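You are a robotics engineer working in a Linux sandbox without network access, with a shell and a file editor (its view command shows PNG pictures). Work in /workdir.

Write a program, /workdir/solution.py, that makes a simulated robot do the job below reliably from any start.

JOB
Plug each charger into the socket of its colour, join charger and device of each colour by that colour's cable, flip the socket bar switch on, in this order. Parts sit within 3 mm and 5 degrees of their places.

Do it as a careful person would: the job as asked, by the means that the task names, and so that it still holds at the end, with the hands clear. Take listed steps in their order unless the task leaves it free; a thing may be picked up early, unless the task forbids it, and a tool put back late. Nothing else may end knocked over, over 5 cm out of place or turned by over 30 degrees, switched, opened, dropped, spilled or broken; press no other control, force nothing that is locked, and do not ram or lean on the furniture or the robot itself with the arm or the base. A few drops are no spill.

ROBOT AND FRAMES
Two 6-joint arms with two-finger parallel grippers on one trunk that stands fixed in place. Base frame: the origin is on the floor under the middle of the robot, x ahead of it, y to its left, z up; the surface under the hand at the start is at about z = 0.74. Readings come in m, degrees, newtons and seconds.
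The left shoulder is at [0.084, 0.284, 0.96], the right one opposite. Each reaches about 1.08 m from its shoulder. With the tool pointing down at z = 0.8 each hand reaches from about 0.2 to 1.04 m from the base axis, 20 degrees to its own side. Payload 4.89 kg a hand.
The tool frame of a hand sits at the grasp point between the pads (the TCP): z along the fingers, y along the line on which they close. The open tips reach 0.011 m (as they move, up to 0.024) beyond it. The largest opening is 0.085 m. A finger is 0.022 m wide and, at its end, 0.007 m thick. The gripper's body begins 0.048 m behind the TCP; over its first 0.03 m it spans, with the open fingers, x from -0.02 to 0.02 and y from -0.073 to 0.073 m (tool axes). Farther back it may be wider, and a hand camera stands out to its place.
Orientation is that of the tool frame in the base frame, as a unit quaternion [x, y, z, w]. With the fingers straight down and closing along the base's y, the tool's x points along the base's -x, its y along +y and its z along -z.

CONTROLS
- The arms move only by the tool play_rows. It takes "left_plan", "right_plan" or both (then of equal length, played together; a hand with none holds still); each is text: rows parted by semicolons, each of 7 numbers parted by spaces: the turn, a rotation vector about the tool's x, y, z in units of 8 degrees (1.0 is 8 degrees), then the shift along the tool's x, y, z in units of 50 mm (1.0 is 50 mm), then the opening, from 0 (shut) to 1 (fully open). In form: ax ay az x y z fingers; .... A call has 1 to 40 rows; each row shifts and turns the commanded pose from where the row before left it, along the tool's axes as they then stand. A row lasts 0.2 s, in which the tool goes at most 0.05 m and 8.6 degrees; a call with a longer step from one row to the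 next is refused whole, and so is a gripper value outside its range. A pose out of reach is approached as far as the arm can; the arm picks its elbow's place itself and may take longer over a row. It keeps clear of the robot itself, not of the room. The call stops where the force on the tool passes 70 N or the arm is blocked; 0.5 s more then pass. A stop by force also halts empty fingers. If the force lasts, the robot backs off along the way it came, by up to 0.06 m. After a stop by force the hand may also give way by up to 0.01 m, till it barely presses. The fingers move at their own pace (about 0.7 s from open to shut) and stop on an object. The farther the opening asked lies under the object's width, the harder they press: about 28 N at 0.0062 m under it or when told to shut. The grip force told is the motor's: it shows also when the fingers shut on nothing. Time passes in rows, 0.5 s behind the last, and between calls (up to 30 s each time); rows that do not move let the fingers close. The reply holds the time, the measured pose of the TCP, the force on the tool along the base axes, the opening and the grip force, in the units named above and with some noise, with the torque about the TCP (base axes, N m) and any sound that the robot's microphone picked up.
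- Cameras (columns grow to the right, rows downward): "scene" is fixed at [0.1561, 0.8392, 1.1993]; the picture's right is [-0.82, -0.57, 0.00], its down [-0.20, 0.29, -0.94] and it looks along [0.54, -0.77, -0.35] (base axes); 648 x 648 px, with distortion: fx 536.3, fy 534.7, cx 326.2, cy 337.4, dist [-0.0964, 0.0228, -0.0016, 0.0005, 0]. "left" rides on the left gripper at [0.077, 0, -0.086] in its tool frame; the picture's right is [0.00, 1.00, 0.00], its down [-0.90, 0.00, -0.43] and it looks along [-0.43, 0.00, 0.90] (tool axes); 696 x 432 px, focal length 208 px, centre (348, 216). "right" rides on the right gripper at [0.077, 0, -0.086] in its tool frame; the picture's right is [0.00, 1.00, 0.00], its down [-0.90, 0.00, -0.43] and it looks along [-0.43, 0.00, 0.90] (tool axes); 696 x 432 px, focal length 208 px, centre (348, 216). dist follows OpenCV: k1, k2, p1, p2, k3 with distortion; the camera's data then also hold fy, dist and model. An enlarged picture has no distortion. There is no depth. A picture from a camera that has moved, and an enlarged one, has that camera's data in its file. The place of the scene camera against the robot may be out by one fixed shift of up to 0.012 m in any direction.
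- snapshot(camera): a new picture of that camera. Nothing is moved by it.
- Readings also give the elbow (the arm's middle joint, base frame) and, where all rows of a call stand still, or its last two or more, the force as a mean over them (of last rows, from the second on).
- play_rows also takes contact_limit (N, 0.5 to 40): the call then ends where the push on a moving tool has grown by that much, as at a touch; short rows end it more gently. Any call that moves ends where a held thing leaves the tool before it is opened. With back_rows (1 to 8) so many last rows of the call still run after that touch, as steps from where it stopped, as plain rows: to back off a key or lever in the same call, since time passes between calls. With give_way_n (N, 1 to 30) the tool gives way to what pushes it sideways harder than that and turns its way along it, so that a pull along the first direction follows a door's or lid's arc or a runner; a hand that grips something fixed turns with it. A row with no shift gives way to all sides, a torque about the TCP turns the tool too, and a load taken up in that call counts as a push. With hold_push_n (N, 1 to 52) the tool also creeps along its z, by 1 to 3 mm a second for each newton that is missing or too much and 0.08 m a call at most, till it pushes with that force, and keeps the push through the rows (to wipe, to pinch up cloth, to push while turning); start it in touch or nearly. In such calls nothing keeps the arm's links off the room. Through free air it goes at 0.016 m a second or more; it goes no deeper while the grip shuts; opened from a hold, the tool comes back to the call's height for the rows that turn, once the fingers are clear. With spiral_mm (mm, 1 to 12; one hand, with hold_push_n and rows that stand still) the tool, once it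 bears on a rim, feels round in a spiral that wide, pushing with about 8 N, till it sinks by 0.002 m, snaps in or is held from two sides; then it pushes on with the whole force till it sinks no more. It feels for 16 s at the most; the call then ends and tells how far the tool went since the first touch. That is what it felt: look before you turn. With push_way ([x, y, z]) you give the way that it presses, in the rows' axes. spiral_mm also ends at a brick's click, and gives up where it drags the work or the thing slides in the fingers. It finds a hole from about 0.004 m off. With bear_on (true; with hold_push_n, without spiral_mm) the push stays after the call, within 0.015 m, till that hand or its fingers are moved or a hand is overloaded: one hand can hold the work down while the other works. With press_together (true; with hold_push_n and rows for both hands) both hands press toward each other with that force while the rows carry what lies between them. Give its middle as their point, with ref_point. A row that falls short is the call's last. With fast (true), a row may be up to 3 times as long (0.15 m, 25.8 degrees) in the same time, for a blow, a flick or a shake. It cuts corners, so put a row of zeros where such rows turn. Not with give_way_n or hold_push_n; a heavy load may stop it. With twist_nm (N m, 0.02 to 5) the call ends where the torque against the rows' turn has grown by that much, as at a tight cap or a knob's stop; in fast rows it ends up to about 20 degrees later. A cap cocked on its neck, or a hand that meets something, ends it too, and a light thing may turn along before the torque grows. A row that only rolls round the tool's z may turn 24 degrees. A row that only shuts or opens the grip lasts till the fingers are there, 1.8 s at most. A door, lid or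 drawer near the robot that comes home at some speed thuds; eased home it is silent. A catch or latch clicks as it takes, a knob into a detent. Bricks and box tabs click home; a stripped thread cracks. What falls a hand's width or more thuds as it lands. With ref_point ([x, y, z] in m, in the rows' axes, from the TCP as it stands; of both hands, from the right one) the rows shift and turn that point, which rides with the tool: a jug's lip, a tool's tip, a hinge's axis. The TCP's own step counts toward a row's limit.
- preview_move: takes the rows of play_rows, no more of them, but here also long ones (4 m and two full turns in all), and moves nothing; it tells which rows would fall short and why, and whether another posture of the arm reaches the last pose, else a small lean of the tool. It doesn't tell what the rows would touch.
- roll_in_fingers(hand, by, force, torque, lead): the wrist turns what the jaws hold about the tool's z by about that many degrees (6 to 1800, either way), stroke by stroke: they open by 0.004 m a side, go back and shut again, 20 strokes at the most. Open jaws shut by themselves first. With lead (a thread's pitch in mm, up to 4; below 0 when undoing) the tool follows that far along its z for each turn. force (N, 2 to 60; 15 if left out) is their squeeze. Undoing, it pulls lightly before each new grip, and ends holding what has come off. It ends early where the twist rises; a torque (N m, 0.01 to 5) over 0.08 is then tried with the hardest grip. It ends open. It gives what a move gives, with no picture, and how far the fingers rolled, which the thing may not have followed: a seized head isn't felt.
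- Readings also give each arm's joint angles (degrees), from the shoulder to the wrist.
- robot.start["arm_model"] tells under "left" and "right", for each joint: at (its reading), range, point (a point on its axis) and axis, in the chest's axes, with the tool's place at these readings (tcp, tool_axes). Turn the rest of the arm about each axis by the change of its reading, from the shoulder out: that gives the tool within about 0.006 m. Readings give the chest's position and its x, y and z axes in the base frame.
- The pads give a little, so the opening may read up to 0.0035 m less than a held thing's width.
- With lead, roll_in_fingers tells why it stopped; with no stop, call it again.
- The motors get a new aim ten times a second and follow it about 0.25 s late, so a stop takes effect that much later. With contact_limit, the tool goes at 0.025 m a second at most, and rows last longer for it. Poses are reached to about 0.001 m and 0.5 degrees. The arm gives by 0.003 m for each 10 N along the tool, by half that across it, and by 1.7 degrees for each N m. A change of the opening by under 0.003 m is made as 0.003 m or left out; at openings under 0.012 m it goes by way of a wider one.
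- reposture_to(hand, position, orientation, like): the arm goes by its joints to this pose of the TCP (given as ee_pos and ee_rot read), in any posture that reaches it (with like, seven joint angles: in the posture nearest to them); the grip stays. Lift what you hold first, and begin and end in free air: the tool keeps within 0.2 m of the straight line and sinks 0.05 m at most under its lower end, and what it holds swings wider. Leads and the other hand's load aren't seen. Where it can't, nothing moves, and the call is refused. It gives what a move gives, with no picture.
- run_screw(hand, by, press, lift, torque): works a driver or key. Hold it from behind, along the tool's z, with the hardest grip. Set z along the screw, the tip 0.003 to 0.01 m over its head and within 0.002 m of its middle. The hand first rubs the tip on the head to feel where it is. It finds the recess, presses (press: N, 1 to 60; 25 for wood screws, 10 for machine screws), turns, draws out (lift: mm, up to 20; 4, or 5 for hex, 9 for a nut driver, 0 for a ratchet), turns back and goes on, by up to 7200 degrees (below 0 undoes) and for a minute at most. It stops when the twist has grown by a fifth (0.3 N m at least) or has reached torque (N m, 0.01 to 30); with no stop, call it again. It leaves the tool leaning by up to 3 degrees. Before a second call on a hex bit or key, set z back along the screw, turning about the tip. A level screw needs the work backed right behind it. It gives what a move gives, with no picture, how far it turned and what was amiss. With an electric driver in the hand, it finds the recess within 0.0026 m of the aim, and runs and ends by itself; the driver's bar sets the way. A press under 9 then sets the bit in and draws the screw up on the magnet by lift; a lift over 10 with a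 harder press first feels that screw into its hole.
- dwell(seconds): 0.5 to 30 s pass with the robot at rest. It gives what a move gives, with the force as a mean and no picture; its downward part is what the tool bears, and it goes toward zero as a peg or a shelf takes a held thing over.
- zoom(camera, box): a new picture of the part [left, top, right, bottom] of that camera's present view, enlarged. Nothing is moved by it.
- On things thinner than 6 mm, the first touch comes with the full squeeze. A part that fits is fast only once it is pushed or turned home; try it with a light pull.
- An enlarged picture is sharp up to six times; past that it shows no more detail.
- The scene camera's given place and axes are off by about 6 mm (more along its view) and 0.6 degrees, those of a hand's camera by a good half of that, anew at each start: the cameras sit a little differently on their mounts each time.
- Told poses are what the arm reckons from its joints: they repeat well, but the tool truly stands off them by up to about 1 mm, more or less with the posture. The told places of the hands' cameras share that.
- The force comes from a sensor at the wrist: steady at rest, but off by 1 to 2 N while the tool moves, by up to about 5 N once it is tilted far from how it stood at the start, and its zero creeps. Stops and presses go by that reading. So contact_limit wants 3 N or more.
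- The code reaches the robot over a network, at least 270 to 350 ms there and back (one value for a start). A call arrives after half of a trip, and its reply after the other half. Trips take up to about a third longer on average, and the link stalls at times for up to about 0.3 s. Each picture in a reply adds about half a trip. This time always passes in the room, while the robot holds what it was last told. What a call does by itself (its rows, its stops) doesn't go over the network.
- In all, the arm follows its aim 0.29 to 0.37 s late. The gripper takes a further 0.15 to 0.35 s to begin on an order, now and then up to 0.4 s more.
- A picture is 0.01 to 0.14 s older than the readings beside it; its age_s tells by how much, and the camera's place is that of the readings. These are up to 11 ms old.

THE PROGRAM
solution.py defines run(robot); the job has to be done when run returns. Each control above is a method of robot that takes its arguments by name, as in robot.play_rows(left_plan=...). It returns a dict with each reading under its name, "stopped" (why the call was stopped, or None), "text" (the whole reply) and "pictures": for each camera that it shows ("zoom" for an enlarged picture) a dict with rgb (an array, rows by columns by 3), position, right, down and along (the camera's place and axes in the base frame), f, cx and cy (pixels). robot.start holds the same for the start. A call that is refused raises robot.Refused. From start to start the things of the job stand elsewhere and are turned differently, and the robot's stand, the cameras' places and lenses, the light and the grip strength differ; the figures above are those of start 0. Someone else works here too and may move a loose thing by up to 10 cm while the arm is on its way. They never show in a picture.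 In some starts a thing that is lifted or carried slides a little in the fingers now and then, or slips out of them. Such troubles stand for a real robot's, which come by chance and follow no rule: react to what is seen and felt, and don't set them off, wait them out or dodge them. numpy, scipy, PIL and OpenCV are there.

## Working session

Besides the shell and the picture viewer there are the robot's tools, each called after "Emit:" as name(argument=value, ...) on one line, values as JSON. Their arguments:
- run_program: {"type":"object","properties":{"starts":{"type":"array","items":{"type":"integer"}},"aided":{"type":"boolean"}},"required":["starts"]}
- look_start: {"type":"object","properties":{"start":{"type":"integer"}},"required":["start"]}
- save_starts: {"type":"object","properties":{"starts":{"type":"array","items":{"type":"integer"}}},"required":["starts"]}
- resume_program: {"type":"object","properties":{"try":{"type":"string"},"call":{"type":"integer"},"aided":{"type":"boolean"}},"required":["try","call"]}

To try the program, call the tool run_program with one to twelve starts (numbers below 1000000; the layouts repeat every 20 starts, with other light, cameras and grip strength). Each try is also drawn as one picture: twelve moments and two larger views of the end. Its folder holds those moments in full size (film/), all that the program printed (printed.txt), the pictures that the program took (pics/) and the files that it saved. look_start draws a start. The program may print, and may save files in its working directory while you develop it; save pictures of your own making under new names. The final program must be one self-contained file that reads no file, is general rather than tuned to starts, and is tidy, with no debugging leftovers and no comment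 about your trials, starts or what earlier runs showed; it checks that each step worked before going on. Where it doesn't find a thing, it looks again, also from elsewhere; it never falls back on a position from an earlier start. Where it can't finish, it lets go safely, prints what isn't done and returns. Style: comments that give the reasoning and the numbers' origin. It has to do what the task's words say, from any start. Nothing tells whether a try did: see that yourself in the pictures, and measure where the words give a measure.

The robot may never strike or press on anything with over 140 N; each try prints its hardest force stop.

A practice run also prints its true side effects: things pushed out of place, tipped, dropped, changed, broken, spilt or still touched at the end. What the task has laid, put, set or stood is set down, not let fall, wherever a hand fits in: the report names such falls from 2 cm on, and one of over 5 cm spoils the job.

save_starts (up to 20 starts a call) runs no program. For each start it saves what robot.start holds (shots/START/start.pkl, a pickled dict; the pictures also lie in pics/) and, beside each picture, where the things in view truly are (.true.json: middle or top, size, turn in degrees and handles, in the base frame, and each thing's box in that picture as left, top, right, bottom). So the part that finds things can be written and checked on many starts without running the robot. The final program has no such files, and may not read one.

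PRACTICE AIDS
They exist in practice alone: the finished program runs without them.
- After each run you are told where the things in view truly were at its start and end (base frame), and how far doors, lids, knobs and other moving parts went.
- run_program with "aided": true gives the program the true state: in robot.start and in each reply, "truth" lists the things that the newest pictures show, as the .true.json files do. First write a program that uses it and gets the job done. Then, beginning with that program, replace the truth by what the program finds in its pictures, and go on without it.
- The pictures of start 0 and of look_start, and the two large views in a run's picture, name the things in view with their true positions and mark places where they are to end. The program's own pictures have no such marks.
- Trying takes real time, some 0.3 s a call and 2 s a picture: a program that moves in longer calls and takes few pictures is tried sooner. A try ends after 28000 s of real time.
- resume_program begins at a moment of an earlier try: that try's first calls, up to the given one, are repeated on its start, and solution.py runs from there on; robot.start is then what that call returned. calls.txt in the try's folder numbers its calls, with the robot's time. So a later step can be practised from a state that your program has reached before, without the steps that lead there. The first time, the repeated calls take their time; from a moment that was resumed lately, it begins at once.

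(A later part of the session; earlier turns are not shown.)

Emit:
run_program(starts=[200,202,203,204,206,208,210,212,214,215,217,218])

```text
start 200: the program ran to its end; ended at 840 s after 409 calls; force stops 0; side effects: none; picture: runs/033_start200/film.png
truly, at the start (base frame, m): red charger middle [0.675, 0.34, 0.775], turned 170.0 degrees; green charger middle [0.661, 0.261, 0.775], turned 170.0 degrees; yellow charger middle [0.582, 0.357, 0.775], turned 170.0 degrees; purple charger middle [0.567, 0.279, 0.775], turned 170.0 degrees; red cable middle [0.634, -0.02, 0.746]; red wide plug middle [0.614, 0.144, 0.748], turned 91.0 degrees; red small plug middle [0.654, 0.143, 0.748], turned 88.0 degrees; green cable middle [0.55, -0.02, 0.746]; green wide plug middle [0.53, 0.144, 0.748], turned 91.0 degrees; green small plug middle [0.57, 0.143, 0.748], turned 87.0 degrees; yellow cable middle [0.634, -0.39, 0.746]; yellow wide plug middle [0.614, -0.226, 0.748], turned 91.0 degrees; yellow small plug middle [0.654, -0.227, 0.748], turned 89.0 degrees; purple cable middle [0.55, -0.39, 0.746]; purple wide plug middle [0.53, -0.226, 0.748], turned 91.0 degrees; purple small plug middle [0.57, -0.227, 0.748], turned 89.0 degrees
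truly, at the end (base frame, m): red charger middle [0.795, 0.412, 0.781], turned -40.0 degrees; green charger middle [0.795, 0.26, 0.781], turned 1.0 degrees; yellow charger middle [0.795, 0.184, 0.781], turned 2.0 degrees; purple charger middle [0.795, 0.336, 0.781], turned 5.0 degrees; red cable middle [0.592, 0.252, 0.763]; red wide plug middle [0.748, 0.412, 0.781], turned 50.0 degrees; red small plug middle [0.693, 0.057, 0.775], turned 44.0 degrees; green cable middle [0.603, 0.083, 0.761]; green wide plug middle [0.748, 0.26, 0.781], turned 13.0 degrees; green small plug middle [0.694, -0.132, 0.775], turned 71.0 degrees; yellow cable middle [0.604, -0.042, 0.767]; yellow wide plug middle [0.748, 0.184, 0.781], turned 29.0 degrees; yellow small plug middle [0.693, -0.226, 0.782], turned -1.0 degrees; purple cable middle [0.589, 0.143, 0.764]; purple wide plug middle [0.748, 0.336, 0.781], turned 3.0 degrees; purple small plug middle [0.694, -0.038, 0.785], turned 32.0 degrees

start 202: the program ran to its end; ended at 894 s after 424 calls; force stops 0; side effects: none; picture: runs/033_start202/film.png
truly, at the start (base frame, m): red charger middle [0.752, 0.306, 0.775], turned -179.0 degrees; green charger middle [0.754, 0.226, 0.775], turned -179.0 degrees; yellow charger middle [0.657, 0.303, 0.775], turned -179.0 degrees; purple charger middle [0.659, 0.223, 0.775], turned -179.0 degrees; red cable middle [0.684, -0.07, 0.746]; red wide plug middle [0.664, 0.094, 0.748], turned 91.0 degrees; red small plug middle [0.704, 0.093, 0.748], turned 88.0 degrees; green cable middle [0.6, -0.07, 0.746]; green wide plug middle [0.58, 0.094, 0.748], turned 91.0 degrees; green small plug middle [0.62, 0.093, 0.748], turned 87.0 degrees; yellow cable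 middle [0.684, -0.44, 0.746]; yellow wide plug middle [0.664, -0.276, 0.748], turned 91.0 degrees; yellow small plug middle [0.704, -0.277, 0.748], turned 89.0 degrees; purple cable middle [0.6, -0.44, 0.746]; purple wide plug middle [0.58, -0.276, 0.748], turned 91.0 degrees; purple small plug middle [0.62, -0.277, 0.748], turned 89.0 degrees
truly, at the end (base frame, m): red charger middle [0.845, 0.362, 0.781], turned -54.0 degrees; green charger middle [0.845, 0.21, 0.781], turned 0.0 degrees; yellow charger middle [0.845, 0.134, 0.781], turned -52.0 degrees; purple charger middle [0.845, 0.286, 0.781], turned 53.0 degrees; red cable middle [0.662, 0.185, 0.764]; red wide plug middle [0.798, 0.362, 0.781], turned 28.0 degrees; red small plug middle [0.751, 0.008, 0.775], turned -74.0 degrees; green cable middle [0.668, 0.055, 0.766]; green wide plug middle [0.798, 0.21, 0.781], turned 2.0 degrees; green small plug middle [0.75, -0.181, 0.775], turned 77.0 degrees; yellow cable middle [0.651, -0.081, 0.763]; yellow wide plug middle [0.798, 0.134, 0.78], turned -58.0 degrees; yellow small plug middle [0.748, -0.276, 0.782], turned 15.0 degrees; purple cable middle [0.64, 0.098, 0.765]; purple wide plug middle [0.798, 0.286, 0.781], turned 0.0 degrees; purple small plug middle [0.75, -0.087, 0.785], turned 26.0 degrees

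start 203: the program ran to its end; ended at 898 s after 418 calls; force stops 0; side effects: none; picture: runs/033_start203/film.png
truly, at the start (base frame, m): red charger middle [0.664, 0.311, 0.775], turned -179.0 degrees; green charger middle [0.666, 0.231, 0.775], turned -179.0 degrees; yellow charger middle [0.569, 0.31, 0.775], turned -179.0 degrees; purple charger middle [0.571, 0.23, 0.775], turned -179.0 degrees; red cable middle [0.634, -0.07, 0.746]; red wide plug middle [0.614, 0.094, 0.748], turned 91.0 degrees; red small plug middle [0.654, 0.093, 0.748], turned 88.0 degrees; green cable middle [0.55, -0.07, 0.746]; green wide plug middle [0.53, 0.094, 0.748], turned 91.0 degrees; green small plug middle [0.57, 0.093, 0.748], turned 87.0 degrees; yellow cable middle [0.634, -0.44, 0.746]; yellow wide plug middle [0.614, -0.276, 0.748], turned 91.0 degrees; yellow small plug middle [0.654, -0.277, 0.748], turned 89.0 degrees; purple cable middle [0.55, -0.44, 0.746]; purple wide plug middle [0.53, -0.276, 0.748], turned 91.0 degrees; purple small plug middle [0.57, -0.277, 0.748], turned 89.0 degrees
truly, at the end (base frame, m): red charger middle [0.795, 0.362, 0.782], turned -65.0 degrees; green charger middle [0.795, 0.21, 0.781], turned 0.0 degrees; yellow charger middle [0.795, 0.134, 0.781], turned -30.0 degrees; purple charger middle [0.795, 0.286, 0.781], turned 0.0 degrees; red cable middle [0.59, 0.204, 0.764]; red wide plug middle [0.748, 0.363, 0.781], turned -61.0 degrees; red small plug middle [0.69, 0.007, 0.775], turned -2.0 degrees; green cable middle [0.602, 0.037, 0.762]; green wide plug middle [0.748, 0.21, 0.781], turned -21.0 degrees; green small plug middle [0.691, -0.182, 0.775], turned 66.0 degrees; yellow cable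 middle [0.598, -0.082, 0.764]; yellow wide plug middle [0.748, 0.134, 0.78], turned -43.0 degrees; yellow small plug middle [0.69, -0.276, 0.782], turned 28.0 degrees; purple cable middle [0.587, 0.093, 0.764]; purple wide plug middle [0.748, 0.286, 0.781], turned -16.0 degrees; purple small plug middle [0.691, -0.087, 0.785], turned 22.0 degrees

start 204: the program ran to its end; ended at 846 s after 406 calls; force stops 0; side effects: none; picture: runs/033_start204/film.png
truly, at the start (base frame, m): red charger middle [0.693, 0.362, 0.775], turned -172.0 degrees; green charger middle [0.704, 0.283, 0.775], turned -172.0 degrees; yellow charger middle [0.599, 0.35, 0.775], turned -172.0 degrees; purple charger middle [0.61, 0.27, 0.775], turned -172.0 degrees; red cable middle [0.634, -0.02, 0.746]; red wide plug middle [0.614, 0.144, 0.748], turned 91.0 degrees; red small plug middle [0.654, 0.143, 0.748], turned 88.0 degrees; green cable middle [0.55, -0.02, 0.746]; green wide plug middle [0.53, 0.144, 0.748], turned 91.0 degrees; green small plug middle [0.57, 0.143, 0.748], turned 87.0 degrees; yellow cable middle [0.634, -0.39, 0.746]; yellow wide plug middle [0.614, -0.226, 0.748], turned 91.0 degrees; yellow small plug middle [0.654, -0.227, 0.748], turned 89.0 degrees; purple cable middle [0.55, -0.39, 0.746]; purple wide plug middle [0.53, -0.226, 0.748], turned 91.0 degrees; purple small plug middle [0.57, -0.227, 0.748], turned 89.0 degrees
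truly, at the end (base frame, m): red charger middle [0.795, 0.412, 0.782], turned 22.0 degrees; green charger middle [0.795, 0.26, 0.782], turned -61.0 degrees; yellow charger middle [0.795, 0.184, 0.781], turned -20.0 degrees; purple charger middle [0.794, 0.336, 0.78], turned 0.0 degrees; red cable middle [0.593, 0.259, 0.763]; red wide plug middle [0.748, 0.412, 0.781], turned -18.0 degrees; red small plug middle [0.705, 0.064, 0.775], turned 19.0 degrees; green cable middle [0.605, 0.097, 0.761]; green wide plug middle [0.748, 0.26, 0.781], turned -45.0 degrees; green small plug middle [0.699, -0.125, 0.775], turned 61.0 degrees; yellow cable middle [0.597, -0.024, 0.762]; yellow wide plug middle [0.748, 0.184, 0.78], turned 13.0 degrees; yellow small plug middle [0.695, -0.22, 0.782], turned 4.0 degrees; purple cable middle [0.591, 0.141, 0.763]; purple wide plug middle [0.748, 0.336, 0.778], turned 0.0 degrees; purple small plug middle [0.703, -0.031, 0.785], turned 9.0 degrees

start 206: the program ran to its end; ended at 795 s after 395 calls; force stops 0; side effects: none; picture: runs/033_start206/film.png
truly, at the start (base frame, m): red charger middle [0.671, 0.353, 0.775], turned 180.0 degrees; green charger middle [0.671, 0.273, 0.775], turned 180.0 degrees; yellow charger middle [0.576, 0.354, 0.775], turned 180.0 degrees; purple charger middle [0.576, 0.274, 0.775], turned 180.0 degrees; red cable middle [0.634, -0.02, 0.746]; red wide plug middle [0.614, 0.144, 0.748], turned 91.0 degrees; red small plug middle [0.654, 0.143, 0.748], turned 88.0 degrees; green cable middle [0.55, -0.02, 0.746]; green wide plug middle [0.53, 0.144, 0.748], turned 91.0 degrees; green small plug middle [0.57, 0.143, 0.748], turned 87.0 degrees; yellow cable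 middle [0.634, -0.39, 0.746]; yellow wide plug middle [0.614, -0.226, 0.748], turned 91.0 degrees; yellow small plug middle [0.654, -0.227, 0.748], turned 89.0 degrees; purple cable middle [0.55, -0.39, 0.746]; purple wide plug middle [0.53, -0.226, 0.748], turned 91.0 degrees; purple small plug middle [0.57, -0.227, 0.748], turned 89.0 degrees
truly, at the end (base frame, m): red charger middle [0.795, 0.412, 0.781], turned -26.0 degrees; green charger middle [0.795, 0.26, 0.781], turned 0.0 degrees; yellow charger middle [0.795, 0.184, 0.782], turned -44.0 degrees; purple charger middle [0.795, 0.336, 0.781], turned 0.0 degrees; red cable middle [0.591, 0.253, 0.764]; red wide plug middle [0.748, 0.412, 0.781], turned 52.0 degrees; red small plug middle [0.691, 0.057, 0.775], turned 19.0 degrees; green cable middle [0.604, 0.085, 0.762]; green wide plug middle [0.748, 0.26, 0.781], turned 7.0 degrees; green small plug middle [0.694, -0.133, 0.775], turned 72.0 degrees; yellow cable middle [0.601, -0.034, 0.766]; yellow wide plug middle [0.749, 0.184, 0.782], turned 107.0 degrees; yellow small plug middle [0.694, -0.227, 0.782], turned -23.0 degrees; purple cable middle [0.588, 0.143, 0.764]; purple wide plug middle [0.748, 0.336, 0.781], turned 40.0 degrees; purple small plug middle [0.693, -0.039, 0.785], turned 23.0 degrees

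start 208: the program ran to its end; ended at 837 s after 400 calls; force stops 0; side effects: none; picture: runs/033_start208/film.png
truly, at the start (base frame, m): red charger middle [0.748, 0.347, 0.775], turned 177.0 degrees; green charger middle [0.743, 0.267, 0.775], turned 177.0 degrees; yellow charger middle [0.653, 0.353, 0.775], turned 177.0 degrees; purple charger middle [0.648, 0.273, 0.775], turned 177.0 degrees; red cable middle [0.684, -0.02, 0.746]; red wide plug middle [0.664, 0.144, 0.748], turned 91.0 degrees; red small plug middle [0.704, 0.143, 0.748], turned 88.0 degrees; green cable middle [0.6, -0.02, 0.746]; green wide plug middle [0.58, 0.144, 0.748], turned 91.0 degrees; green small plug middle [0.62, 0.143, 0.748], turned 87.0 degrees; yellow cable middle [0.684, -0.39, 0.746]; yellow wide plug middle [0.664, -0.226, 0.748], turned 91.0 degrees; yellow small plug middle [0.704, -0.227, 0.748], turned 89.0 degrees; purple cable middle [0.6, -0.39, 0.746]; purple wide plug middle [0.58, -0.226, 0.748], turned 91.0 degrees; purple small plug middle [0.62, -0.227, 0.748], turned 89.0 degrees
truly, at the end (base frame, m): red charger middle [0.845, 0.412, 0.782], turned 72.0 degrees; green charger middle [0.845, 0.26, 0.781], turned -1.0 degrees; yellow charger middle [0.845, 0.184, 0.782], turned -74.0 degrees; purple charger middle [0.845, 0.336, 0.781], turned -2.0 degrees; red cable middle [0.642, 0.255, 0.763]; red wide plug middle [0.798, 0.412, 0.781], turned 83.0 degrees; red small plug middle [0.74, 0.057, 0.775], turned -1.0 degrees; green cable middle [0.653, 0.087, 0.762]; green wide plug middle [0.798, 0.26, 0.781], turned 49.0 degrees; green small plug middle [0.742, -0.132, 0.775], turned 42.0 degrees; yellow cable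 middle [0.65, -0.036, 0.766]; yellow wide plug middle [0.798, 0.184, 0.781], turned 6.0 degrees; yellow small plug middle [0.741, -0.226, 0.782], turned -11.0 degrees; purple cable middle [0.637, 0.143, 0.764]; purple wide plug middle [0.798, 0.336, 0.781], turned 3.0 degrees; purple small plug middle [0.741, -0.038, 0.785], turned 6.0 degrees

start 210: the program ran to its end; ended at 1045 s after 478 calls; force stops 0; side effects: none; picture: runs/033_start210/film.png
truly, at the start (base frame, m): red charger middle [0.823, 0.279, 0.775], turned 178.0 degrees; green charger middle [0.82, 0.199, 0.775], turned 178.0 degrees; yellow charger middle [0.728, 0.282, 0.775], turned 178.0 degrees; purple charger middle [0.725, 0.202, 0.775], turned 178.0 degrees; red cable middle [0.734, -0.07, 0.746]; red wide plug middle [0.714, 0.094, 0.748], turned 91.0 degrees; red small plug middle [0.754, 0.093, 0.748], turned 88.0 degrees; green cable middle [0.65, -0.07, 0.746]; green wide plug middle [0.63, 0.094, 0.748], turned 91.0 degrees; green small plug middle [0.67, 0.093, 0.748], turned 87.0 degrees; yellow cable middle [0.734, -0.44, 0.746]; yellow wide plug middle [0.714, -0.276, 0.748], turned 91.0 degrees; yellow small plug middle [0.754, -0.277, 0.748], turned 89.0 degrees; purple cable middle [0.65, -0.44, 0.746]; purple wide plug middle [0.63, -0.276, 0.748], turned 91.0 degrees; purple small plug middle [0.67, -0.277, 0.748], turned 89.0 degrees
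truly, at the end (base frame, m): red charger middle [0.895, 0.362, 0.782], turned 80.0 degrees; green charger middle [0.895, 0.21, 0.781], turned 3.0 degrees; yellow charger middle [0.895, 0.134, 0.781], turned -3.0 degrees; purple charger middle [0.895, 0.285, 0.782], turned -78.0 degrees; red cable middle [0.688, 0.201, 0.761]; red wide plug middle [0.848, 0.362, 0.782], turned 86.0 degrees; red small plug middle [0.794, 0.009, 0.775], turned 0.0 degrees; green cable middle [0.702, 0.029, 0.762]; green wide plug middle [0.848, 0.21, 0.781], turned 7.0 degrees; green small plug middle [0.793, -0.181, 0.775], turned 7.0 degrees; yellow cable middle [0.694, -0.069, 0.761]; yellow wide plug middle [0.848, 0.134, 0.781], turned -62.0 degrees; yellow small plug middle [0.79, -0.275, 0.782], turned 60.0 degrees; purple cable middle [0.689, 0.099, 0.763]; purple wide plug middle [0.848, 0.285, 0.782], turned -108.0 degrees; purple small plug middle [0.794, -0.087, 0.785], turned 4.0 degrees

start 212: the program ran to its end; ended at 895 s after 423 calls; force stops 0; side effects: none; picture: runs/033_start212/film.png
truly, at the start (base frame, m): red charger middle [0.776, 0.308, 0.775], turned 174.0 degrees; green charger middle [0.768, 0.229, 0.775], turned 174.0 degrees; yellow charger middle [0.682, 0.318, 0.775], turned 174.0 degrees; purple charger middle [0.673, 0.239, 0.775], turned 174.0 degrees; red cable middle [0.684, -0.07, 0.746]; red wide plug middle [0.664, 0.094, 0.748], turned 91.0 degrees; red small plug middle [0.704, 0.093, 0.748], turned 88.0 degrees; green cable middle [0.6, -0.07, 0.746]; green wide plug middle [0.58, 0.094, 0.748], turned 91.0 degrees; green small plug middle [0.62, 0.093, 0.748], turned 87.0 degrees; yellow cable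 middle [0.677, -0.446, 0.746]; yellow wide plug middle [0.665, -0.281, 0.748], turned 88.0 degrees; yellow small plug middle [0.705, -0.284, 0.748], turned 86.0 degrees; purple cable middle [0.593, -0.442, 0.746]; purple wide plug middle [0.581, -0.277, 0.748], turned 88.0 degrees; purple small plug middle [0.621, -0.28, 0.748], turned 86.0 degrees
truly, at the end (base frame, m): red charger middle [0.845, 0.362, 0.782], turned -65.0 degrees; green charger middle [0.844, 0.21, 0.781], turned 0.0 degrees; yellow charger middle [0.845, 0.134, 0.781], turned 38.0 degrees; purple charger middle [0.844, 0.286, 0.781], turned 23.0 degrees; red cable middle [0.657, 0.178, 0.763]; red wide plug middle [0.798, 0.362, 0.781], turned -6.0 degrees; red small plug middle [0.751, 0.002, 0.775], turned -63.0 degrees; green cable middle [0.667, 0.051, 0.764]; green wide plug middle [0.798, 0.21, 0.778], turned 5.0 degrees; green small plug middle [0.75, -0.186, 0.775], turned 54.0 degrees; yellow cable middle [0.649, -0.077, 0.761]; yellow wide plug middle [0.798, 0.134, 0.781], turned 25.0 degrees; yellow small plug middle [0.747, -0.281, 0.782], turned 11.0 degrees; purple cable middle [0.643, 0.103, 0.764]; purple wide plug middle [0.798, 0.286, 0.779], turned 31.0 degrees; purple small plug middle [0.752, -0.092, 0.785], turned 15.0 degrees

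start 214: the program ran to its end; ended at 912 s after 422 calls; force stops 0; side effects: none; picture: runs/033_start214/film.png
truly, at the start (base frame, m): red charger middle [0.776, 0.351, 0.775], turned 171.0 degrees; green charger middle [0.764, 0.272, 0.775], turned 171.0 degrees; yellow charger middle [0.682, 0.366, 0.775], turned 171.0 degrees; purple charger middle [0.67, 0.286, 0.775], turned 171.0 degrees; red cable middle [0.734, -0.02, 0.746]; red wide plug middle [0.714, 0.144, 0.748], turned 91.0 degrees; red small plug middle [0.754, 0.143, 0.748], turned 88.0 degrees; green cable middle [0.65, -0.02, 0.746]; green wide plug middle [0.63, 0.144, 0.748], turned 91.0 degrees; green small plug middle [0.67, 0.143, 0.748], turned 87.0 degrees; yellow cable middle [0.734, -0.39, 0.746]; yellow wide plug middle [0.714, -0.226, 0.748], turned 91.0 degrees; yellow small plug middle [0.754, -0.227, 0.748], turned 89.0 degrees; purple cable middle [0.65, -0.39, 0.746]; purple wide plug middle [0.63, -0.226, 0.748], turned 91.0 degrees; purple small plug middle [0.67, -0.227, 0.748], turned 89.0 degrees
truly, at the end (base frame, m): red charger middle [0.895, 0.412, 0.781], turned -52.0 degrees; green charger middle [0.895, 0.26, 0.781], turned 39.0 degrees; yellow charger middle [0.895, 0.184, 0.782], turned 84.0 degrees; purple charger middle [0.895, 0.336, 0.782], turned -88.0 degrees; red cable middle [0.691, 0.254, 0.763]; red wide plug middle [0.848, 0.412, 0.781], turned -44.0 degrees; red small plug middle [0.794, 0.059, 0.775], turned -11.0 degrees; green cable middle [0.707, 0.082, 0.761]; green wide plug middle [0.848, 0.26, 0.781], turned 3.0 degrees; green small plug middle [0.793, -0.131, 0.775], turned 55.0 degrees; yellow cable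 middle [0.7, -0.035, 0.766]; yellow wide plug middle [0.848, 0.184, 0.782], turned -26.0 degrees; yellow small plug middle [0.791, -0.225, 0.782], turned 17.0 degrees; purple cable middle [0.688, 0.146, 0.764]; purple wide plug middle [0.848, 0.336, 0.782], turned -67.0 degrees; purple small plug middle [0.794, -0.036, 0.785], turned 19.0 degrees

start 215: the program ran to its end; ended at 781 s after 394 calls; force stops 0; side effects: none; picture: runs/033_start215/film.png
truly, at the start (base frame, m): red charger middle [0.662, 0.325, 0.775], turned 180.0 degrees; green charger middle [0.662, 0.245, 0.775], turned 180.0 degrees; yellow charger middle [0.567, 0.326, 0.775], turned 180.0 degrees; purple charger middle [0.567, 0.246, 0.775], turned 180.0 degrees; red cable middle [0.584, -0.02, 0.746]; red wide plug middle [0.564, 0.144, 0.748], turned 91.0 degrees; red small plug middle [0.604, 0.143, 0.748], turned 88.0 degrees; green cable middle [0.5, -0.02, 0.746]; green wide plug middle [0.48, 0.144, 0.748], turned 91.0 degrees; green small plug middle [0.52, 0.143, 0.748], turned 87.0 degrees; yellow cable middle [0.584, -0.39, 0.746]; yellow wide plug middle [0.564, -0.226, 0.748], turned 91.0 degrees; yellow small plug middle [0.604, -0.227, 0.748], turned 89.0 degrees; purple cable middle [0.5, -0.39, 0.746]; purple wide plug middle [0.48, -0.226, 0.748], turned 91.0 degrees; purple small plug middle [0.52, -0.227, 0.748], turned 89.0 degrees
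truly, at the end (base frame, m): red charger middle [0.745, 0.412, 0.782], turned -53.0 degrees; green charger middle [0.745, 0.26, 0.781], turned 8.0 degrees; yellow charger middle [0.745, 0.184, 0.781], turned 0.0 degrees; purple charger middle [0.745, 0.336, 0.781], turned 6.0 degrees; red cable middle [0.572, 0.234, 0.762]; red wide plug middle [0.698, 0.412, 0.781], turned 72.0 degrees; red small plug middle [0.66, 0.06, 0.775], turned 1.0 degrees; green cable middle [0.559, 0.097, 0.762]; green wide plug middle [0.698, 0.26, 0.781], turned 15.0 degrees; green small plug middle [0.653, -0.129, 0.775], turned 53.0 degrees; yellow cable middle [0.549, -0.022, 0.761]; yellow wide plug middle [0.698, 0.184, 0.78], turned -6.0 degrees; yellow small plug middle [0.649, -0.224, 0.782], turned -18.0 degrees; purple cable middle [0.545, 0.137, 0.763]; purple wide plug middle [0.698, 0.336, 0.781], turned 4.0 degrees; purple small plug middle [0.657, -0.034, 0.785], turned 64.0 degrees

start 217: the program ran to its end; ended at 749 s after 387 calls; force stops 0; side effects: none; picture: runs/033_start217/film.png
truly, at the start (base frame, m): red charger middle [0.718, 0.359, 0.775], turned 170.0 degrees; green charger middle [0.705, 0.28, 0.775], turned 170.0 degrees; yellow charger middle [0.624, 0.375, 0.775], turned 170.0 degrees; purple charger middle [0.611, 0.296, 0.775], turned 170.0 degrees; red cable middle [0.634, -0.02, 0.746]; red wide plug middle [0.614, 0.144, 0.748], turned 91.0 degrees; red small plug middle [0.654, 0.143, 0.748], turned 88.0 degrees; green cable middle [0.55, -0.02, 0.746]; green wide plug middle [0.53, 0.144, 0.748], turned 91.0 degrees; green small plug middle [0.57, 0.143, 0.748], turned 87.0 degrees; yellow cable middle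 [0.634, -0.39, 0.746]; yellow wide plug middle [0.614, -0.226, 0.748], turned 91.0 degrees; yellow small plug middle [0.654, -0.227, 0.748], turned 89.0 degrees; purple cable middle [0.55, -0.39, 0.746]; purple wide plug middle [0.53, -0.226, 0.748], turned 91.0 degrees; purple small plug middle [0.57, -0.227, 0.748], turned 89.0 degrees
truly, at the end (base frame, m): red charger middle [0.795, 0.412, 0.782], turned -16.0 degrees; green charger middle [0.795, 0.26, 0.781], turned 1.0 degrees; yellow charger middle [0.795, 0.184, 0.781], turned -3.0 degrees; purple charger middle [0.795, 0.336, 0.781], turned 35.0 degrees; red cable middle [0.591, 0.253, 0.762]; red wide plug middle [0.748, 0.412, 0.781], turned 54.0 degrees; red small plug middle [0.691, 0.056, 0.775], turned 34.0 degrees; green cable middle [0.603, 0.084, 0.761]; green wide plug middle [0.748, 0.26, 0.781], turned -2.0 degrees; green small plug middle [0.694, -0.134, 0.775], turned 81.0 degrees; yellow cable middle [0.6, -0.033, 0.766]; yellow wide plug middle [0.748, 0.183, 0.781], turned -17.0 degrees; yellow small plug middle [0.694, -0.228, 0.782], turned 29.0 degrees; purple cable middle [0.589, 0.139, 0.763]; purple wide plug middle [0.748, 0.336, 0.781], turned 45.0 degrees; purple small plug middle [0.692, -0.04, 0.785], turned 30.0 degrees

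start 218: the program ran to its end; ended at 933 s after 442 calls; force stops 0; side effects: none; picture: runs/033_start218/film.png
truly, at the start (base frame, m): red charger middle [0.829, 0.291, 0.775], turned 171.0 degrees; green charger middle [0.817, 0.212, 0.775], turned 171.0 degrees; yellow charger middle [0.735, 0.306, 0.775], turned 171.0 degrees; purple charger middle [0.723, 0.227, 0.775], turned 171.0 degrees; red cable middle [0.734, -0.07, 0.746]; red wide plug middle [0.714, 0.094, 0.748], turned 91.0 degrees; red small plug middle [0.754, 0.093, 0.748], turned 88.0 degrees; green cable middle [0.65, -0.07, 0.746]; green wide plug middle [0.63, 0.094, 0.748], turned 91.0 degrees; green small plug middle [0.67, 0.093, 0.748], turned 87.0 degrees; yellow cable middle [0.734, -0.44, 0.746]; yellow wide plug middle [0.714, -0.276, 0.748], turned 91.0 degrees; yellow small plug middle [0.754, -0.277, 0.748], turned 89.0 degrees; purple cable middle [0.65, -0.44, 0.746]; purple wide plug middle [0.63, -0.276, 0.748], turned 91.0 degrees; purple small plug middle [0.67, -0.277, 0.748], turned 89.0 degrees
truly, at the end (base frame, m): red charger middle [0.895, 0.362, 0.781], turned 4.0 degrees; green charger middle [0.894, 0.21, 0.781], turned -19.0 degrees; yellow charger middle [0.895, 0.134, 0.782], turned 68.0 degrees; purple charger middle [0.895, 0.286, 0.782], turned 87.0 degrees; red cable middle [0.691, 0.2, 0.761]; red wide plug middle [0.848, 0.362, 0.781], turned -11.0 degrees; red small plug middle [0.797, 0.007, 0.775], turned 35.0 degrees; green cable middle [0.705, 0.028, 0.761]; green wide plug middle [0.847, 0.211, 0.78], turned -34.0 degrees; green small plug middle [0.8, -0.183, 0.775], turned 63.0 degrees; yellow cable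 middle [0.7, -0.072, 0.762]; yellow wide plug middle [0.848, 0.134, 0.781], turned 38.0 degrees; yellow small plug middle [0.801, -0.277, 0.782], turned 52.0 degrees; purple cable middle [0.693, 0.097, 0.763]; purple wide plug middle [0.848, 0.286, 0.782], turned 138.0 degrees; purple small plug middle [0.799, -0.089, 0.785], turned 10.0 degrees
```

```bash
cd /workdir && md5sum solution.py && wc -l solution.py && ls runs | tail -30 && ls runs/033_start200 && ls runs/033_start200/pics | tail -8 && ls runs/033_start200/film
```

```text
487370d725afdfa98e18a5b78280f3b3  solution.py
1444 solution.py
029_start116
029_start118
029_start119
030_start103
031_start105
031_start110
031_start47
031_start53
031_start61
031_start74
031_start87
031_start98
032_start105
032_start118
032_start42
032_start65
032_start74
032_start87
033_start200
033_start202
033_start203
033_start204
033_start206
033_start208
033_start210
033_start212
033_start214
033_start215
033_start217
033_start218
calls.txt
film
film.png
pics
printed.txt
solution.py
451_zoom.json
451_zoom.png
453_zoom.json
453_zoom.png
458_zoom.json
458_zoom.png
460_zoom.json
460_zoom.png
00_0s.png
01_36s.png
02_62s.png
03_102s.png
04_151s.png
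05_191s.png
06_271s.png
07_338s.png
08_468s.png
09_645s.png
10_717s.png
11_840s.png
```

```bash
cd /workdir && cat mont.py && tail -20 runs/033_start200/calls.txt | cut -c1-200
```

```text
import sys, cv2, numpy as np
def mont(files, out, cols=3, scale=1.0, labels=None):
    ims=[cv2.imread(f) if isinstance(f,str) else f for f in files]
    ims=[cv2.resize(i,None,fx=scale,fy=scale,interpolation=cv2.INTER_AREA if scale<1 else cv2.INTER_CUBIC) for i in ims]
    h=max(i.shape[0] for i in ims); w=max(i.shape[1] for i in ims)
    rows=(len(ims)+cols-1)//cols
    M=np.zeros((rows*h,cols*w,3),np.uint8)
    for k,i in enumerate(ims):
        r,c=divmod(k,cols); M[r*h:r*h+i.shape[0],c*w:c*w+i.shape[1]]=i
        t=labels[k] if labels else (files[k][-28:] if isinstance(files[k],str) else str(k))
        cv2.putText(M,t,(c*w+4,r*h+14),0,0.45,(0,255,255),1)
    cv2.imwrite(out,M)
if __name__=='__main__':
    mont(sys.argv[4:],sys.argv[1],int(sys.argv[2]),float(sys.argv[3]))
390 799.6 s play_rows
391 801.2 s play_rows
392 805.0 s play_rows
393 808.3 s play_rows
394 808.7 s zoom
395 812.1 s play_rows
396 815.1 s play_rows
397 815.5 s zoom
398 818.0 s play_rows
399 818.4 s zoom
400 821.1 s play_rows
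401 821.5 s zoom
402 824.1 s play_rows
403 828.5 s play_rows
404 830.0 s play_rows
405 831.6 s play_rows
406 832.0 s zoom
407 833.9 s play_rows
408 834.4 s zoom
409 839.4 s play_rows
```

```bash
cd /workdir && sed -n 1,420p solution.py
```

```text
"""Plug in the chargers, cable each to the device of its colour, and switch the socket bar on.

Everything is found with the two hand cameras: first roughly by colour, then closely by fitting
a thing's outline to two pictures taken from either side of it. The left hand serves the socket
bar. The devices lie on a loose board, so one hand holds that down while the other pushes a plug in.

Units are mm, degrees and newtons, in the base frame. A pose is [x, y, z, yaw, pitch, roll]; a
plug points along its own x, and a port's x leads into it.
"""
from collections import Counter, namedtuple
from contextlib import suppress
from functools import partial

import cv2
import numpy as np
from scipy import ndimage
from scipy.optimize import least_squares
from scipy.spatial.transform import Rotation

X, Y, Z = np.eye(3)

# The robot, from its data sheet and its arm model.
DOWN = np.diag([-1.0, 1.0, -1.0])         # tool axes with the fingers straight down
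CAMERA = np.array([77.0, 0.0, -86.0])     # a hand camera's place in the tool frame
CAMERA_AXES = np.array([[0, -0.9025, -0.4307], [1, 0, 0], [0, -0.4307, 0.9025]])
FOCAL, PICTURE = 208.0, np.array([696, 432])
FINGERTIP = 24.0                          # how far nearly shut fingers reach beyond the TCP
OPEN = 85.0
STIFFNESS = 4.3                           # N per mm that the arm gives to a level push

# Heights of the parts over the desk. They only start a search; each is measured before a touch.
DESK = 740.0
BOARD_TOP = DESK + 28
SOCKET_LEVEL = DESK + 39.5
TALLEST_DEVICE = DESK + 62
CARRY = DESK + 46                         # a carried thing's underside: over trays and cables,
                                          # yet a short drop should it slip
CLEAR = DESK + 120                        # a TCP this high takes the fingertips over everything
PARKED = np.array([330, 420, DESK + 270])     # where the left hand waits; the right one mirrors it
MAP_CORNER = np.array([250, -700])        # plans of the desk: one pixel a mm, from this corner
MAP_SIZE = (850, 1400)

# Ranges of hue, and least saturation, once the picture's colour cast is taken out.
HUES = {"red": (-18, 16, 0.30), "yellow": (39, 70, 0.35), "green": (100, 170, 0.18),
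        "purple": (252, 310, 0.20), "wood": (18, 39, 0.28)}
# Weights of R, G and B that set each colour off from grey.
TINTS = {"red": (1, -0.5, -0.5), "yellow": (0.6, 0.4, -1), "green": (-0.8, 1, -0.2),
         "purple": (0.2, -1, 0.8)}
COLOURS = tuple(TINTS)

# The parts' own sizes. body and nose (prongs or metal shell): length, width, height; level: the
# usual height of its middle where it lies; slot: the opening it goes into; push: a third more
# than it takes to snap it home.
Kind = namedtuple("Kind", "name body rounding nose level slot push")
CHARGER = Kind("charger", (56.5, 40.1, 27.1), 5.0, (15.8, 14.0, 6.3), DESK + 35, None, 28)
WIDE = Kind("wide plug", (23.5, 16.1, 9.0), 2.5, (10.0, 12.0, 4.6), DESK + 8, (12.35, 4.85), 28)
SMALL = Kind("small plug", (23.5, 12.6, 8.1), 2.5, (6.7, 7.5, 2.6), DESK + 8, (9.25, 3.42), 20)
ROCKER = Kind("rocker", (39.0, 21.0, 5.5), 0.8, None, DESK + 81, None, None)
PLUGS = WIDE, SMALL


class Trouble(Exception):
    """A step did not work out; the message says what was seen or felt."""


# ---------------------------------------------------------------- geometry

def turned(yaw=0.0, pitch=0.0, roll=0.0):
    """Axes turned by these angles; a pitch above zero lifts the x axis."""
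    return Rotation.from_euler("ZYX", [yaw, -pitch, roll], degrees=True).as_matrix()


def angles(axes):
    return Rotation.from_matrix(axes).as_euler("ZYX", degrees=True) * [1, -1, 1]


def tool(yaw=0.0, pitch=0.0, roll=0.0):
    """Tool axes, fingers down and the camera behind; a pitch above zero swings them forward."""
    return turned(yaw, pitch, roll) @ DOWN


def level(point, yaw=0.0):
    return np.r_[point[:3], yaw, 0.0, 0.0]


def placed(points, pose):
    return np.asarray(points, float) @ turned(*pose[3:]).T + pose[:3]


def shifted(pose, ahead=0.0, left=0.0, up=0.0):
    return np.r_[pose[:3] + turned(pose[3]) @ [ahead, left, up], pose[3:]]


def wrapped(angle):
    return (angle + 180) % 360 - 180


def distance(a, b):
    return np.linalg.norm(a[:2] - b[:2])


def slant(pose):
    """Pitch and roll of a lying thing. A few degrees are the pictures' noise, and count as none."""
    return pose[4:] * (abs(pose[4:]) > [4, 9])


def toppled(pose):
    """Whether a charger is rolled so far that a grip on its sides would turn it on edge."""
    return abs(pose[5]) > 25


def grid(spans, step):
    """All points of a grid that reaches so far to both sides along each axis."""
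    axes = [np.arange(-int(span / step), int(span / step) + 1) * step for span in spans]
    return np.stack(np.meshgrid(*axes, indexing="ij"), -1).reshape(-1, len(spans))


def corners(half):
    return np.array([[i, j, k] for i in (-1, 1) for j in (-1, 1) for k in (-1, 1)]) * half


def softened(misses):
    """Misses whose squares give Cauchy's loss, so that a false match counts little in a fit."""
    return (np.sign(misses) * np.sqrt(np.log1p(misses ** 2))).ravel()


def tip(kind):
    """How far the end of the nose stands ahead of the body's middle."""
    return kind.body[0] / 2 + kind.nose[0]


# ---------------------------------------------------------------- pictures

class View:
    """A hand camera's picture with its geometry, corrected for how the camera really sits."""

    def __init__(self, picture, offset, mount, cast):
        self.picture, self.cast = picture, cast
        self.focal = picture["f"]
        self.centre = np.array([picture["cx"], picture["cy"]]) - 0.5
        told = np.array([picture["right"], picture["down"], picture["along"]]).T
        told = Rotation.from_matrix(told).as_matrix()
        self.eye = np.array(picture["position"]) * 1000 - offset + told @ mount[:3]
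        self.axes = told @ Rotation.from_rotvec(mount[3:] / 1000).as_matrix()
        self.layers = {}

    def pixel(self, points):
        seen = (np.asarray(points) - self.eye) @ self.axes
        return self.centre + self.focal * seen[..., :2] / seen[..., 2:]

    def ray(self, pixels):
        flat = (np.asarray(pixels) - self.centre) / self.focal
        return np.concatenate([flat, np.ones_like(flat[..., :1])], -1) @ self.axes.T

    def shows(self, points):
        pixels = self.pixel(points)
        return (pixels > 0).all() and (pixels < self.picture["rgb"].shape[1::-1]).all()

    def layer(self, name):
        """How strongly each pixel shows a colour, is 'not' that colour, or is dark.

        All are ratios to the brightness, so that shade and exposure matter little."""
        if name not in self.layers:
            rgb = cv2.GaussianBlur(self.picture["rgb"].astype(np.float32), (0, 0), 0.9)
            brightness = rgb.mean(2) + 15
            if name in ("dark", "metal"):
                self.layers[name] = -60 * np.log(brightness)
            elif name.startswith("not "):
                self.layers[name] = -self.layer(name[4:])
            else:
                self.layers[name] = 100 * (rgb @ np.float32(TINTS[name])) / brightness
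        return self.layers[name]

    def mask(self, colour, glare=False):
        """Where a colour shows. glare takes in overexposed pixels, which keep but a tinge of it
        and, with the camera's gain, may read a tenth under white."""
        if "hsv" not in self.layers:
            rgb = cv2.GaussianBlur(self.picture["rgb"].astype(np.float32), (0, 0), 0.7)
            self.layers["hsv"] = cv2.cvtColor(rgb / np.float32(255 * self.cast), cv2.COLOR_RGB2HSV)
        hue, saturation, value = cv2.split(self.layers["hsv"])
        low, high, least = HUES[colour]
        coloured = (saturation > least) | (glare & (saturation > 0.1) & (value > 0.86))
        return (((hue - low) % 360 < high - low) & coloured & (value > 0.1)).astype(np.float32)

    @staticmethod
    def sample(image, pixels):
        column, row = np.moveaxis(np.rint(pixels).astype(int), -1, 0)
        return image[row.clip(0, image.shape[0] - 1), column.clip(0, image.shape[1] - 1)]

    def plan(self, image, z, corner=MAP_CORNER, size=MAP_SIZE, scale=1.0):
        """An image of this view laid onto the level plane z: columns along x, rows along y."""
        lens = np.array([[self.focal, 0, self.centre[0]], [0, self.focal, self.centre[1]], Z])
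        warp = lens @ self.axes.T @ np.c_[scale * X, scale * Y, np.r_[corner, z] - self.eye]
        return cv2.warpPerspective(image, warp, size, flags=cv2.INTER_LINEAR | cv2.WARP_INVERSE_MAP)

    def edges(self, name, pixels, normals, reach):
        """Along each normal, the place within reach where a layer falls most steeply."""
        steps = np.arange(-reach - 1, reach + 1.01, 0.25)
        across = normals[:, None] * steps[:, None]
        along = (normals[:, ::-1] * [-1, 1])[:, None] * np.arange(-2, 3)[:, None]
        places = pixels[:, None, None] + across[:, :, None] + along[:, None]
        profile = ndimage.map_coordinates(self.layer(name), [places[..., 1], places[..., 0]],
                                          order=1, cval=np.nan).mean(2)
        fall = -4 * ndimage.gaussian_filter1d(np.nan_to_num(profile), 3, order=1, mode="nearest")
        if name == "metal":               # bright or dark, by what it mirrors
            fall = abs(fall)
        peak = fall.argmax(1).clip(1, len(steps) - 2)
        before, top, after = (fall[np.arange(len(peak)), peak + k] for k in (-1, 0, 1))
        found = ~np.isnan(profile).any(1) & (abs(steps[peak]) < reach + 0.3) & (top > 1)
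        offset = steps[peak] + (before - after) / (8 * (before - 2 * top + after) - 1e-9)
        return pixels + normals * offset[:, None], found


def colour_cast(rgb):
    """The tint of the room's grey things, which fill most of a wide picture."""
    rgb = rgb.reshape(-1, 3).astype(float)
    brightness = rgb.mean(1)
    grey = (np.ptp(rgb, axis=1) < 0.25 * rgb.max(1)) & (brightness > 40) & (brightness < 235)
    return np.median(rgb[grey] / brightness[grey, None], 0)


# ---------------------------------------------------------------- outlines of things

# One convex piece of a thing: the layer it shows in, its vertices, and which of its outline counts.
Part = namedtuple("Part", "layer vertices counts", defaults=[None])


def rounded_box(size, radius, chamfer):
    length, width, height = size
    arc = np.linspace(0, np.pi / 2, 5)
    return np.array([(end * (length / 2 - back),
                      side * (width / 2 - radius + (radius - inset) * np.cos(a)),
                      top * (height / 2 - radius + (radius - inset) * np.sin(a)))
                     for end in (-1, 1) for back, inset in ((0, chamfer), (chamfer, 0))
                     for side in (-1, 1) for top in (-1, 1) for a in arc])


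def upright(width, height):
    return corners([0, width / 2, height / 2])[:4]


def shape(colour, kind, held=False):
    if kind in (CHARGER, ROCKER):
        # The pads mirror the colour, which blurs the sides wherever they are seen against them.
        return [Part(colour, rounded_box(kind.body, kind.rounding, kind.rounding / 4),
                     lambda points: (points[:, 0] < -14) | (points[:, 0] > 26.5) | (not held))]

    def body_counts(points):
        # The cable hides the middle of the rear edge, and the pads hide the sides.
        x, y = points[:, 0], points[:, 1]
        return ((x > -10) | (abs(y) > 3.4)) & ((abs(x) > 10.5) | (not held))

    front = kind.body[0] / 2
    shell = rounded_box(kind.nose, 1.0 if kind is SMALL else 0.1, 0.05)
    return [Part(colour, rounded_box(kind.body, kind.rounding, 0.4), body_counts),
            Part("metal", shell + (front + kind.nose[0] / 2) * X,
                 lambda points: points[:, 0] > front + 3.5)]


def port_shape(colour, kind):
    if kind is not CHARGER:
        return [Part("dark", upright(*kind.slot))]

    def straight(points):
        return (abs(points[:, 1]) < 21) | (abs(points[:, 2] + 1.8) < 15)

    # A socket has a round-cornered frame of colour, 5.3 mm wide; a charger sits 1.8 mm high in it.
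    return [Part(colour, upright(63.0, 51.7) - 1.8 * Z, straight),
            Part("not " + colour, upright(52.4, 41.1) - 1.8 * Z, straight)]


def outline(view, part, pose, gap=4):
    """Points of a part along its outline in a view, with their outward normals in the picture."""
    pixels = view.pixel(placed(part.vertices, pose))
    hull = cv2.convexHull(pixels.astype(np.float32), returnPoints=False)[:, 0]
    points, normals = [], []
    for i, j in zip(hull, np.roll(hull, -1)):
        side = pixels[j] - pixels[i]
        count = int(np.linalg.norm(side) / gap)
        for k in range(count):
            normal = side[::-1] * [1, -1] / np.linalg.norm(side)
            normals.append(normal * np.sign(normal @ (pixels[i] - pixels[hull].mean(0))))
            points.append(part.vertices[i]
                          + (part.vertices[j] - part.vertices[i]) * (k + 0.5) / count)
    points, normals = np.reshape(points, (-1, 3)), np.reshape(normals, (-1, 2))
    counts = part.counts(points) if part.counts else slice(None)
    return points[counts], normals[counts]


def search(views, parts, poses, shifts, band=3):
    """Of these poses with each of these shifts, the one with most contrast across the outline.

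    Each side weighs the same, or a long dark line would pass for a slot."""
    best, best_score = None, -np.inf
    for pose in poses:
        score = np.zeros(len(shifts))
        for view in views:
            moved = view.pixel(pose[:3] + shifts) - view.pixel(pose[:3])
            for part in parts:
                points, normals = outline(view, part, pose, gap=6)
                pixels = view.pixel(placed(points, pose)) + moved[:, None]
                layer = cv2.GaussianBlur(view.layer(part.layer), (0, 0), band / 3)
                contrast = np.tanh((view.sample(layer, pixels - band * normals)
                                    - view.sample(layer, pixels + band * normals)) / 20)
                side = np.rint(np.arctan2(*normals.T) / (np.pi / 2)).astype(int) % 4
                weights = 1 / np.bincount(side)[side]
                score += (abs(contrast) @ weights / 2 if part.layer == "metal"
                          else contrast @ weights)
        if score.max() > best_score:
            best, best_score = np.r_[pose[:3] + shifts[score.argmax()], pose[3:]], score.max()
    return best


def fit(views, parts, pose, leeway, off):
    """Pull a pose onto the edges in the pictures, which may at first lie so many mm off.

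    leeway is how far each of the pose's numbers may be out. Returns the pose and the share of
    its outline that then lies on an edge, to within 0.3 mm or 1.5 pixels."""
    start, leeway = np.array(pose, float), np.array(leeway, float)
    change = np.zeros(6)                  # in units of the leeway
    pixels_a_mm = views[0].focal / np.linalg.norm(start[:3] - views[0].eye)
    for reach in [*np.geomspace(max(off * pixels_a_mm, 4), 3, 4), 3]:
        pose, matches, total = start + change * leeway, [], 0
        for view in views:
            for part in parts:
                points, normals = outline(view, part, pose)
                # Any edge passes for metal, so that counts only once the body is nearly right.
                if len(points) and (part.layer != "metal" or reach < 9):
                    edge, found = view.edges(part.layer, view.pixel(placed(points, pose)),
                                             normals, reach)
                    matches.append((view, points[found], normals[found], edge[found]))
                    total += len(points)

        def misses(trial):
            axes, middle = turned(*(start + trial * leeway)[3:]), (start + trial * leeway)[:3]
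            return np.concatenate([((view.pixel(points @ axes.T + middle) - edge) * normals).sum(1)
                                   for view, points, normals, edge in matches] + [[]])

        def costs(trial, noise=max(0.6, reach / 5)):
            return np.r_[softened(misses(trial) / noise), 1.5 * trial]

        change = least_squares(costs, change, method="lm", xtol=1e-4, ftol=1e-5).x
    pose = start + change * leeway
    support = (abs(misses(change)) < max(0.3 * pixels_a_mm, 1.5)).sum() / max(total, 1)
    return pose, support


# ---------------------------------------------------------------- finding things by colour

def disc(diameter):
    return cv2.getStructuringElement(cv2.MORPH_ELLIPSE, (diameter, diameter))


def patches(view, mask, z, thinnest, gaps=1):
    """Patches of a mask on the plane z, thin lines left out: (pose, length, width) of each."""
    plan = (view.plan(mask, z) > 0.5).astype(np.uint8)
    plan = cv2.morphologyEx(plan, cv2.MORPH_CLOSE, disc(gaps))
    contours = cv2.findContours(cv2.morphologyEx(plan, cv2.MORPH_OPEN, disc(thinnest)),
                                cv2.RETR_EXTERNAL, cv2.CHAIN_APPROX_SIMPLE)[0]
    for contour in contours:
        middle, (length, width), yaw = cv2.minAreaRect(contour)
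        if width > length:
            length, width, yaw = width, length, yaw + 90
        yield level(np.r_[middle + MAP_CORNER, z], wrapped(yaw)), length + 1, width + 1


def places_in(plan):
    return np.argwhere(plan)[:, ::-1] + MAP_CORNER


def middle_of_things(view, side):
    """The middle of the stretch that coloured things take up on one side of the desk, or None."""
    coloured = sum(view.mask(colour) for colour in COLOURS)
    plan = (view.plan(coloured, BOARD_TOP) > 0.5).astype(np.uint8)
    places = places_in(cv2.morphologyEx(plan, cv2.MORPH_OPEN, disc(7)))
    places = places[places[:, 1] * side > 0]
    return np.percentile(places, [1, 99], axis=0).mean(0) if len(places) > 2000 else None


# A rectangle on the desk: the pose of its middle, and half its length and width.
Area = namedtuple("Area", "pose half")


def within(area, points, margin=0.0):
    local = (points[..., :2] - area.pose[:2]) @ turned(area.pose[3])[:2, :2]
    return (abs(local) < np.add(area.half, margin)).all(-1)


def find_board(view):
    """The devices' board, heading away from the robot. Its near side adds some 15 mm to it."""
    for pose, length, width in patches(view, view.mask("wood"), BOARD_TOP, 3):
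        if 300 < length < 480 and 150 < width < 240:
            pose[3] = wrapped(2 * (pose[3] + 90)) / 2
            return Area(pose, np.array([width, length]) / 2)
    return None


def find_rests(view, board):
    """Places on the board's far half with bare wood all round, wide enough for shut fingers."""
    bare = cv2.morphologyEx((view.plan(view.mask("wood"), BOARD_TOP) > 0.5).astype(np.uint8),
                            cv2.MORPH_CLOSE, disc(3))
    places = places_in(ndimage.distance_transform_edt(bare) > 15)
    return places[within(Area(shifted(board.pose, board.half[0] + 15), board.half), places)]


def find_device(view, board, colour):
    """The middle of a device's near side, which holds its port."""
    plan = (view.plan(view.mask(colour), BOARD_TOP) > 0.5).astype(np.uint8)
    plan[plan > 0] = within(board, places_in(plan), 5)
    labels, count = ndimage.label(plan)
    if not count:
        return None
    # A phone shows only a rim of colour, so the largest patch counts with all that it encloses.
    rim = np.argwhere(labels == 1 + np.bincount(labels[labels > 0] - 1).argmax())[:, ::-1]
    solid = cv2.fillConvexPoly(np.zeros_like(plan), cv2.convexHull(rim.astype(np.int32)), 1)
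    axes = turned(board.pose[3])[:2, :2]
    local = places_in(solid) @ axes
    if len(local) < 1500:
        return None
    near = local[local[:, 0] < local[:, 0].min() + 12]
```

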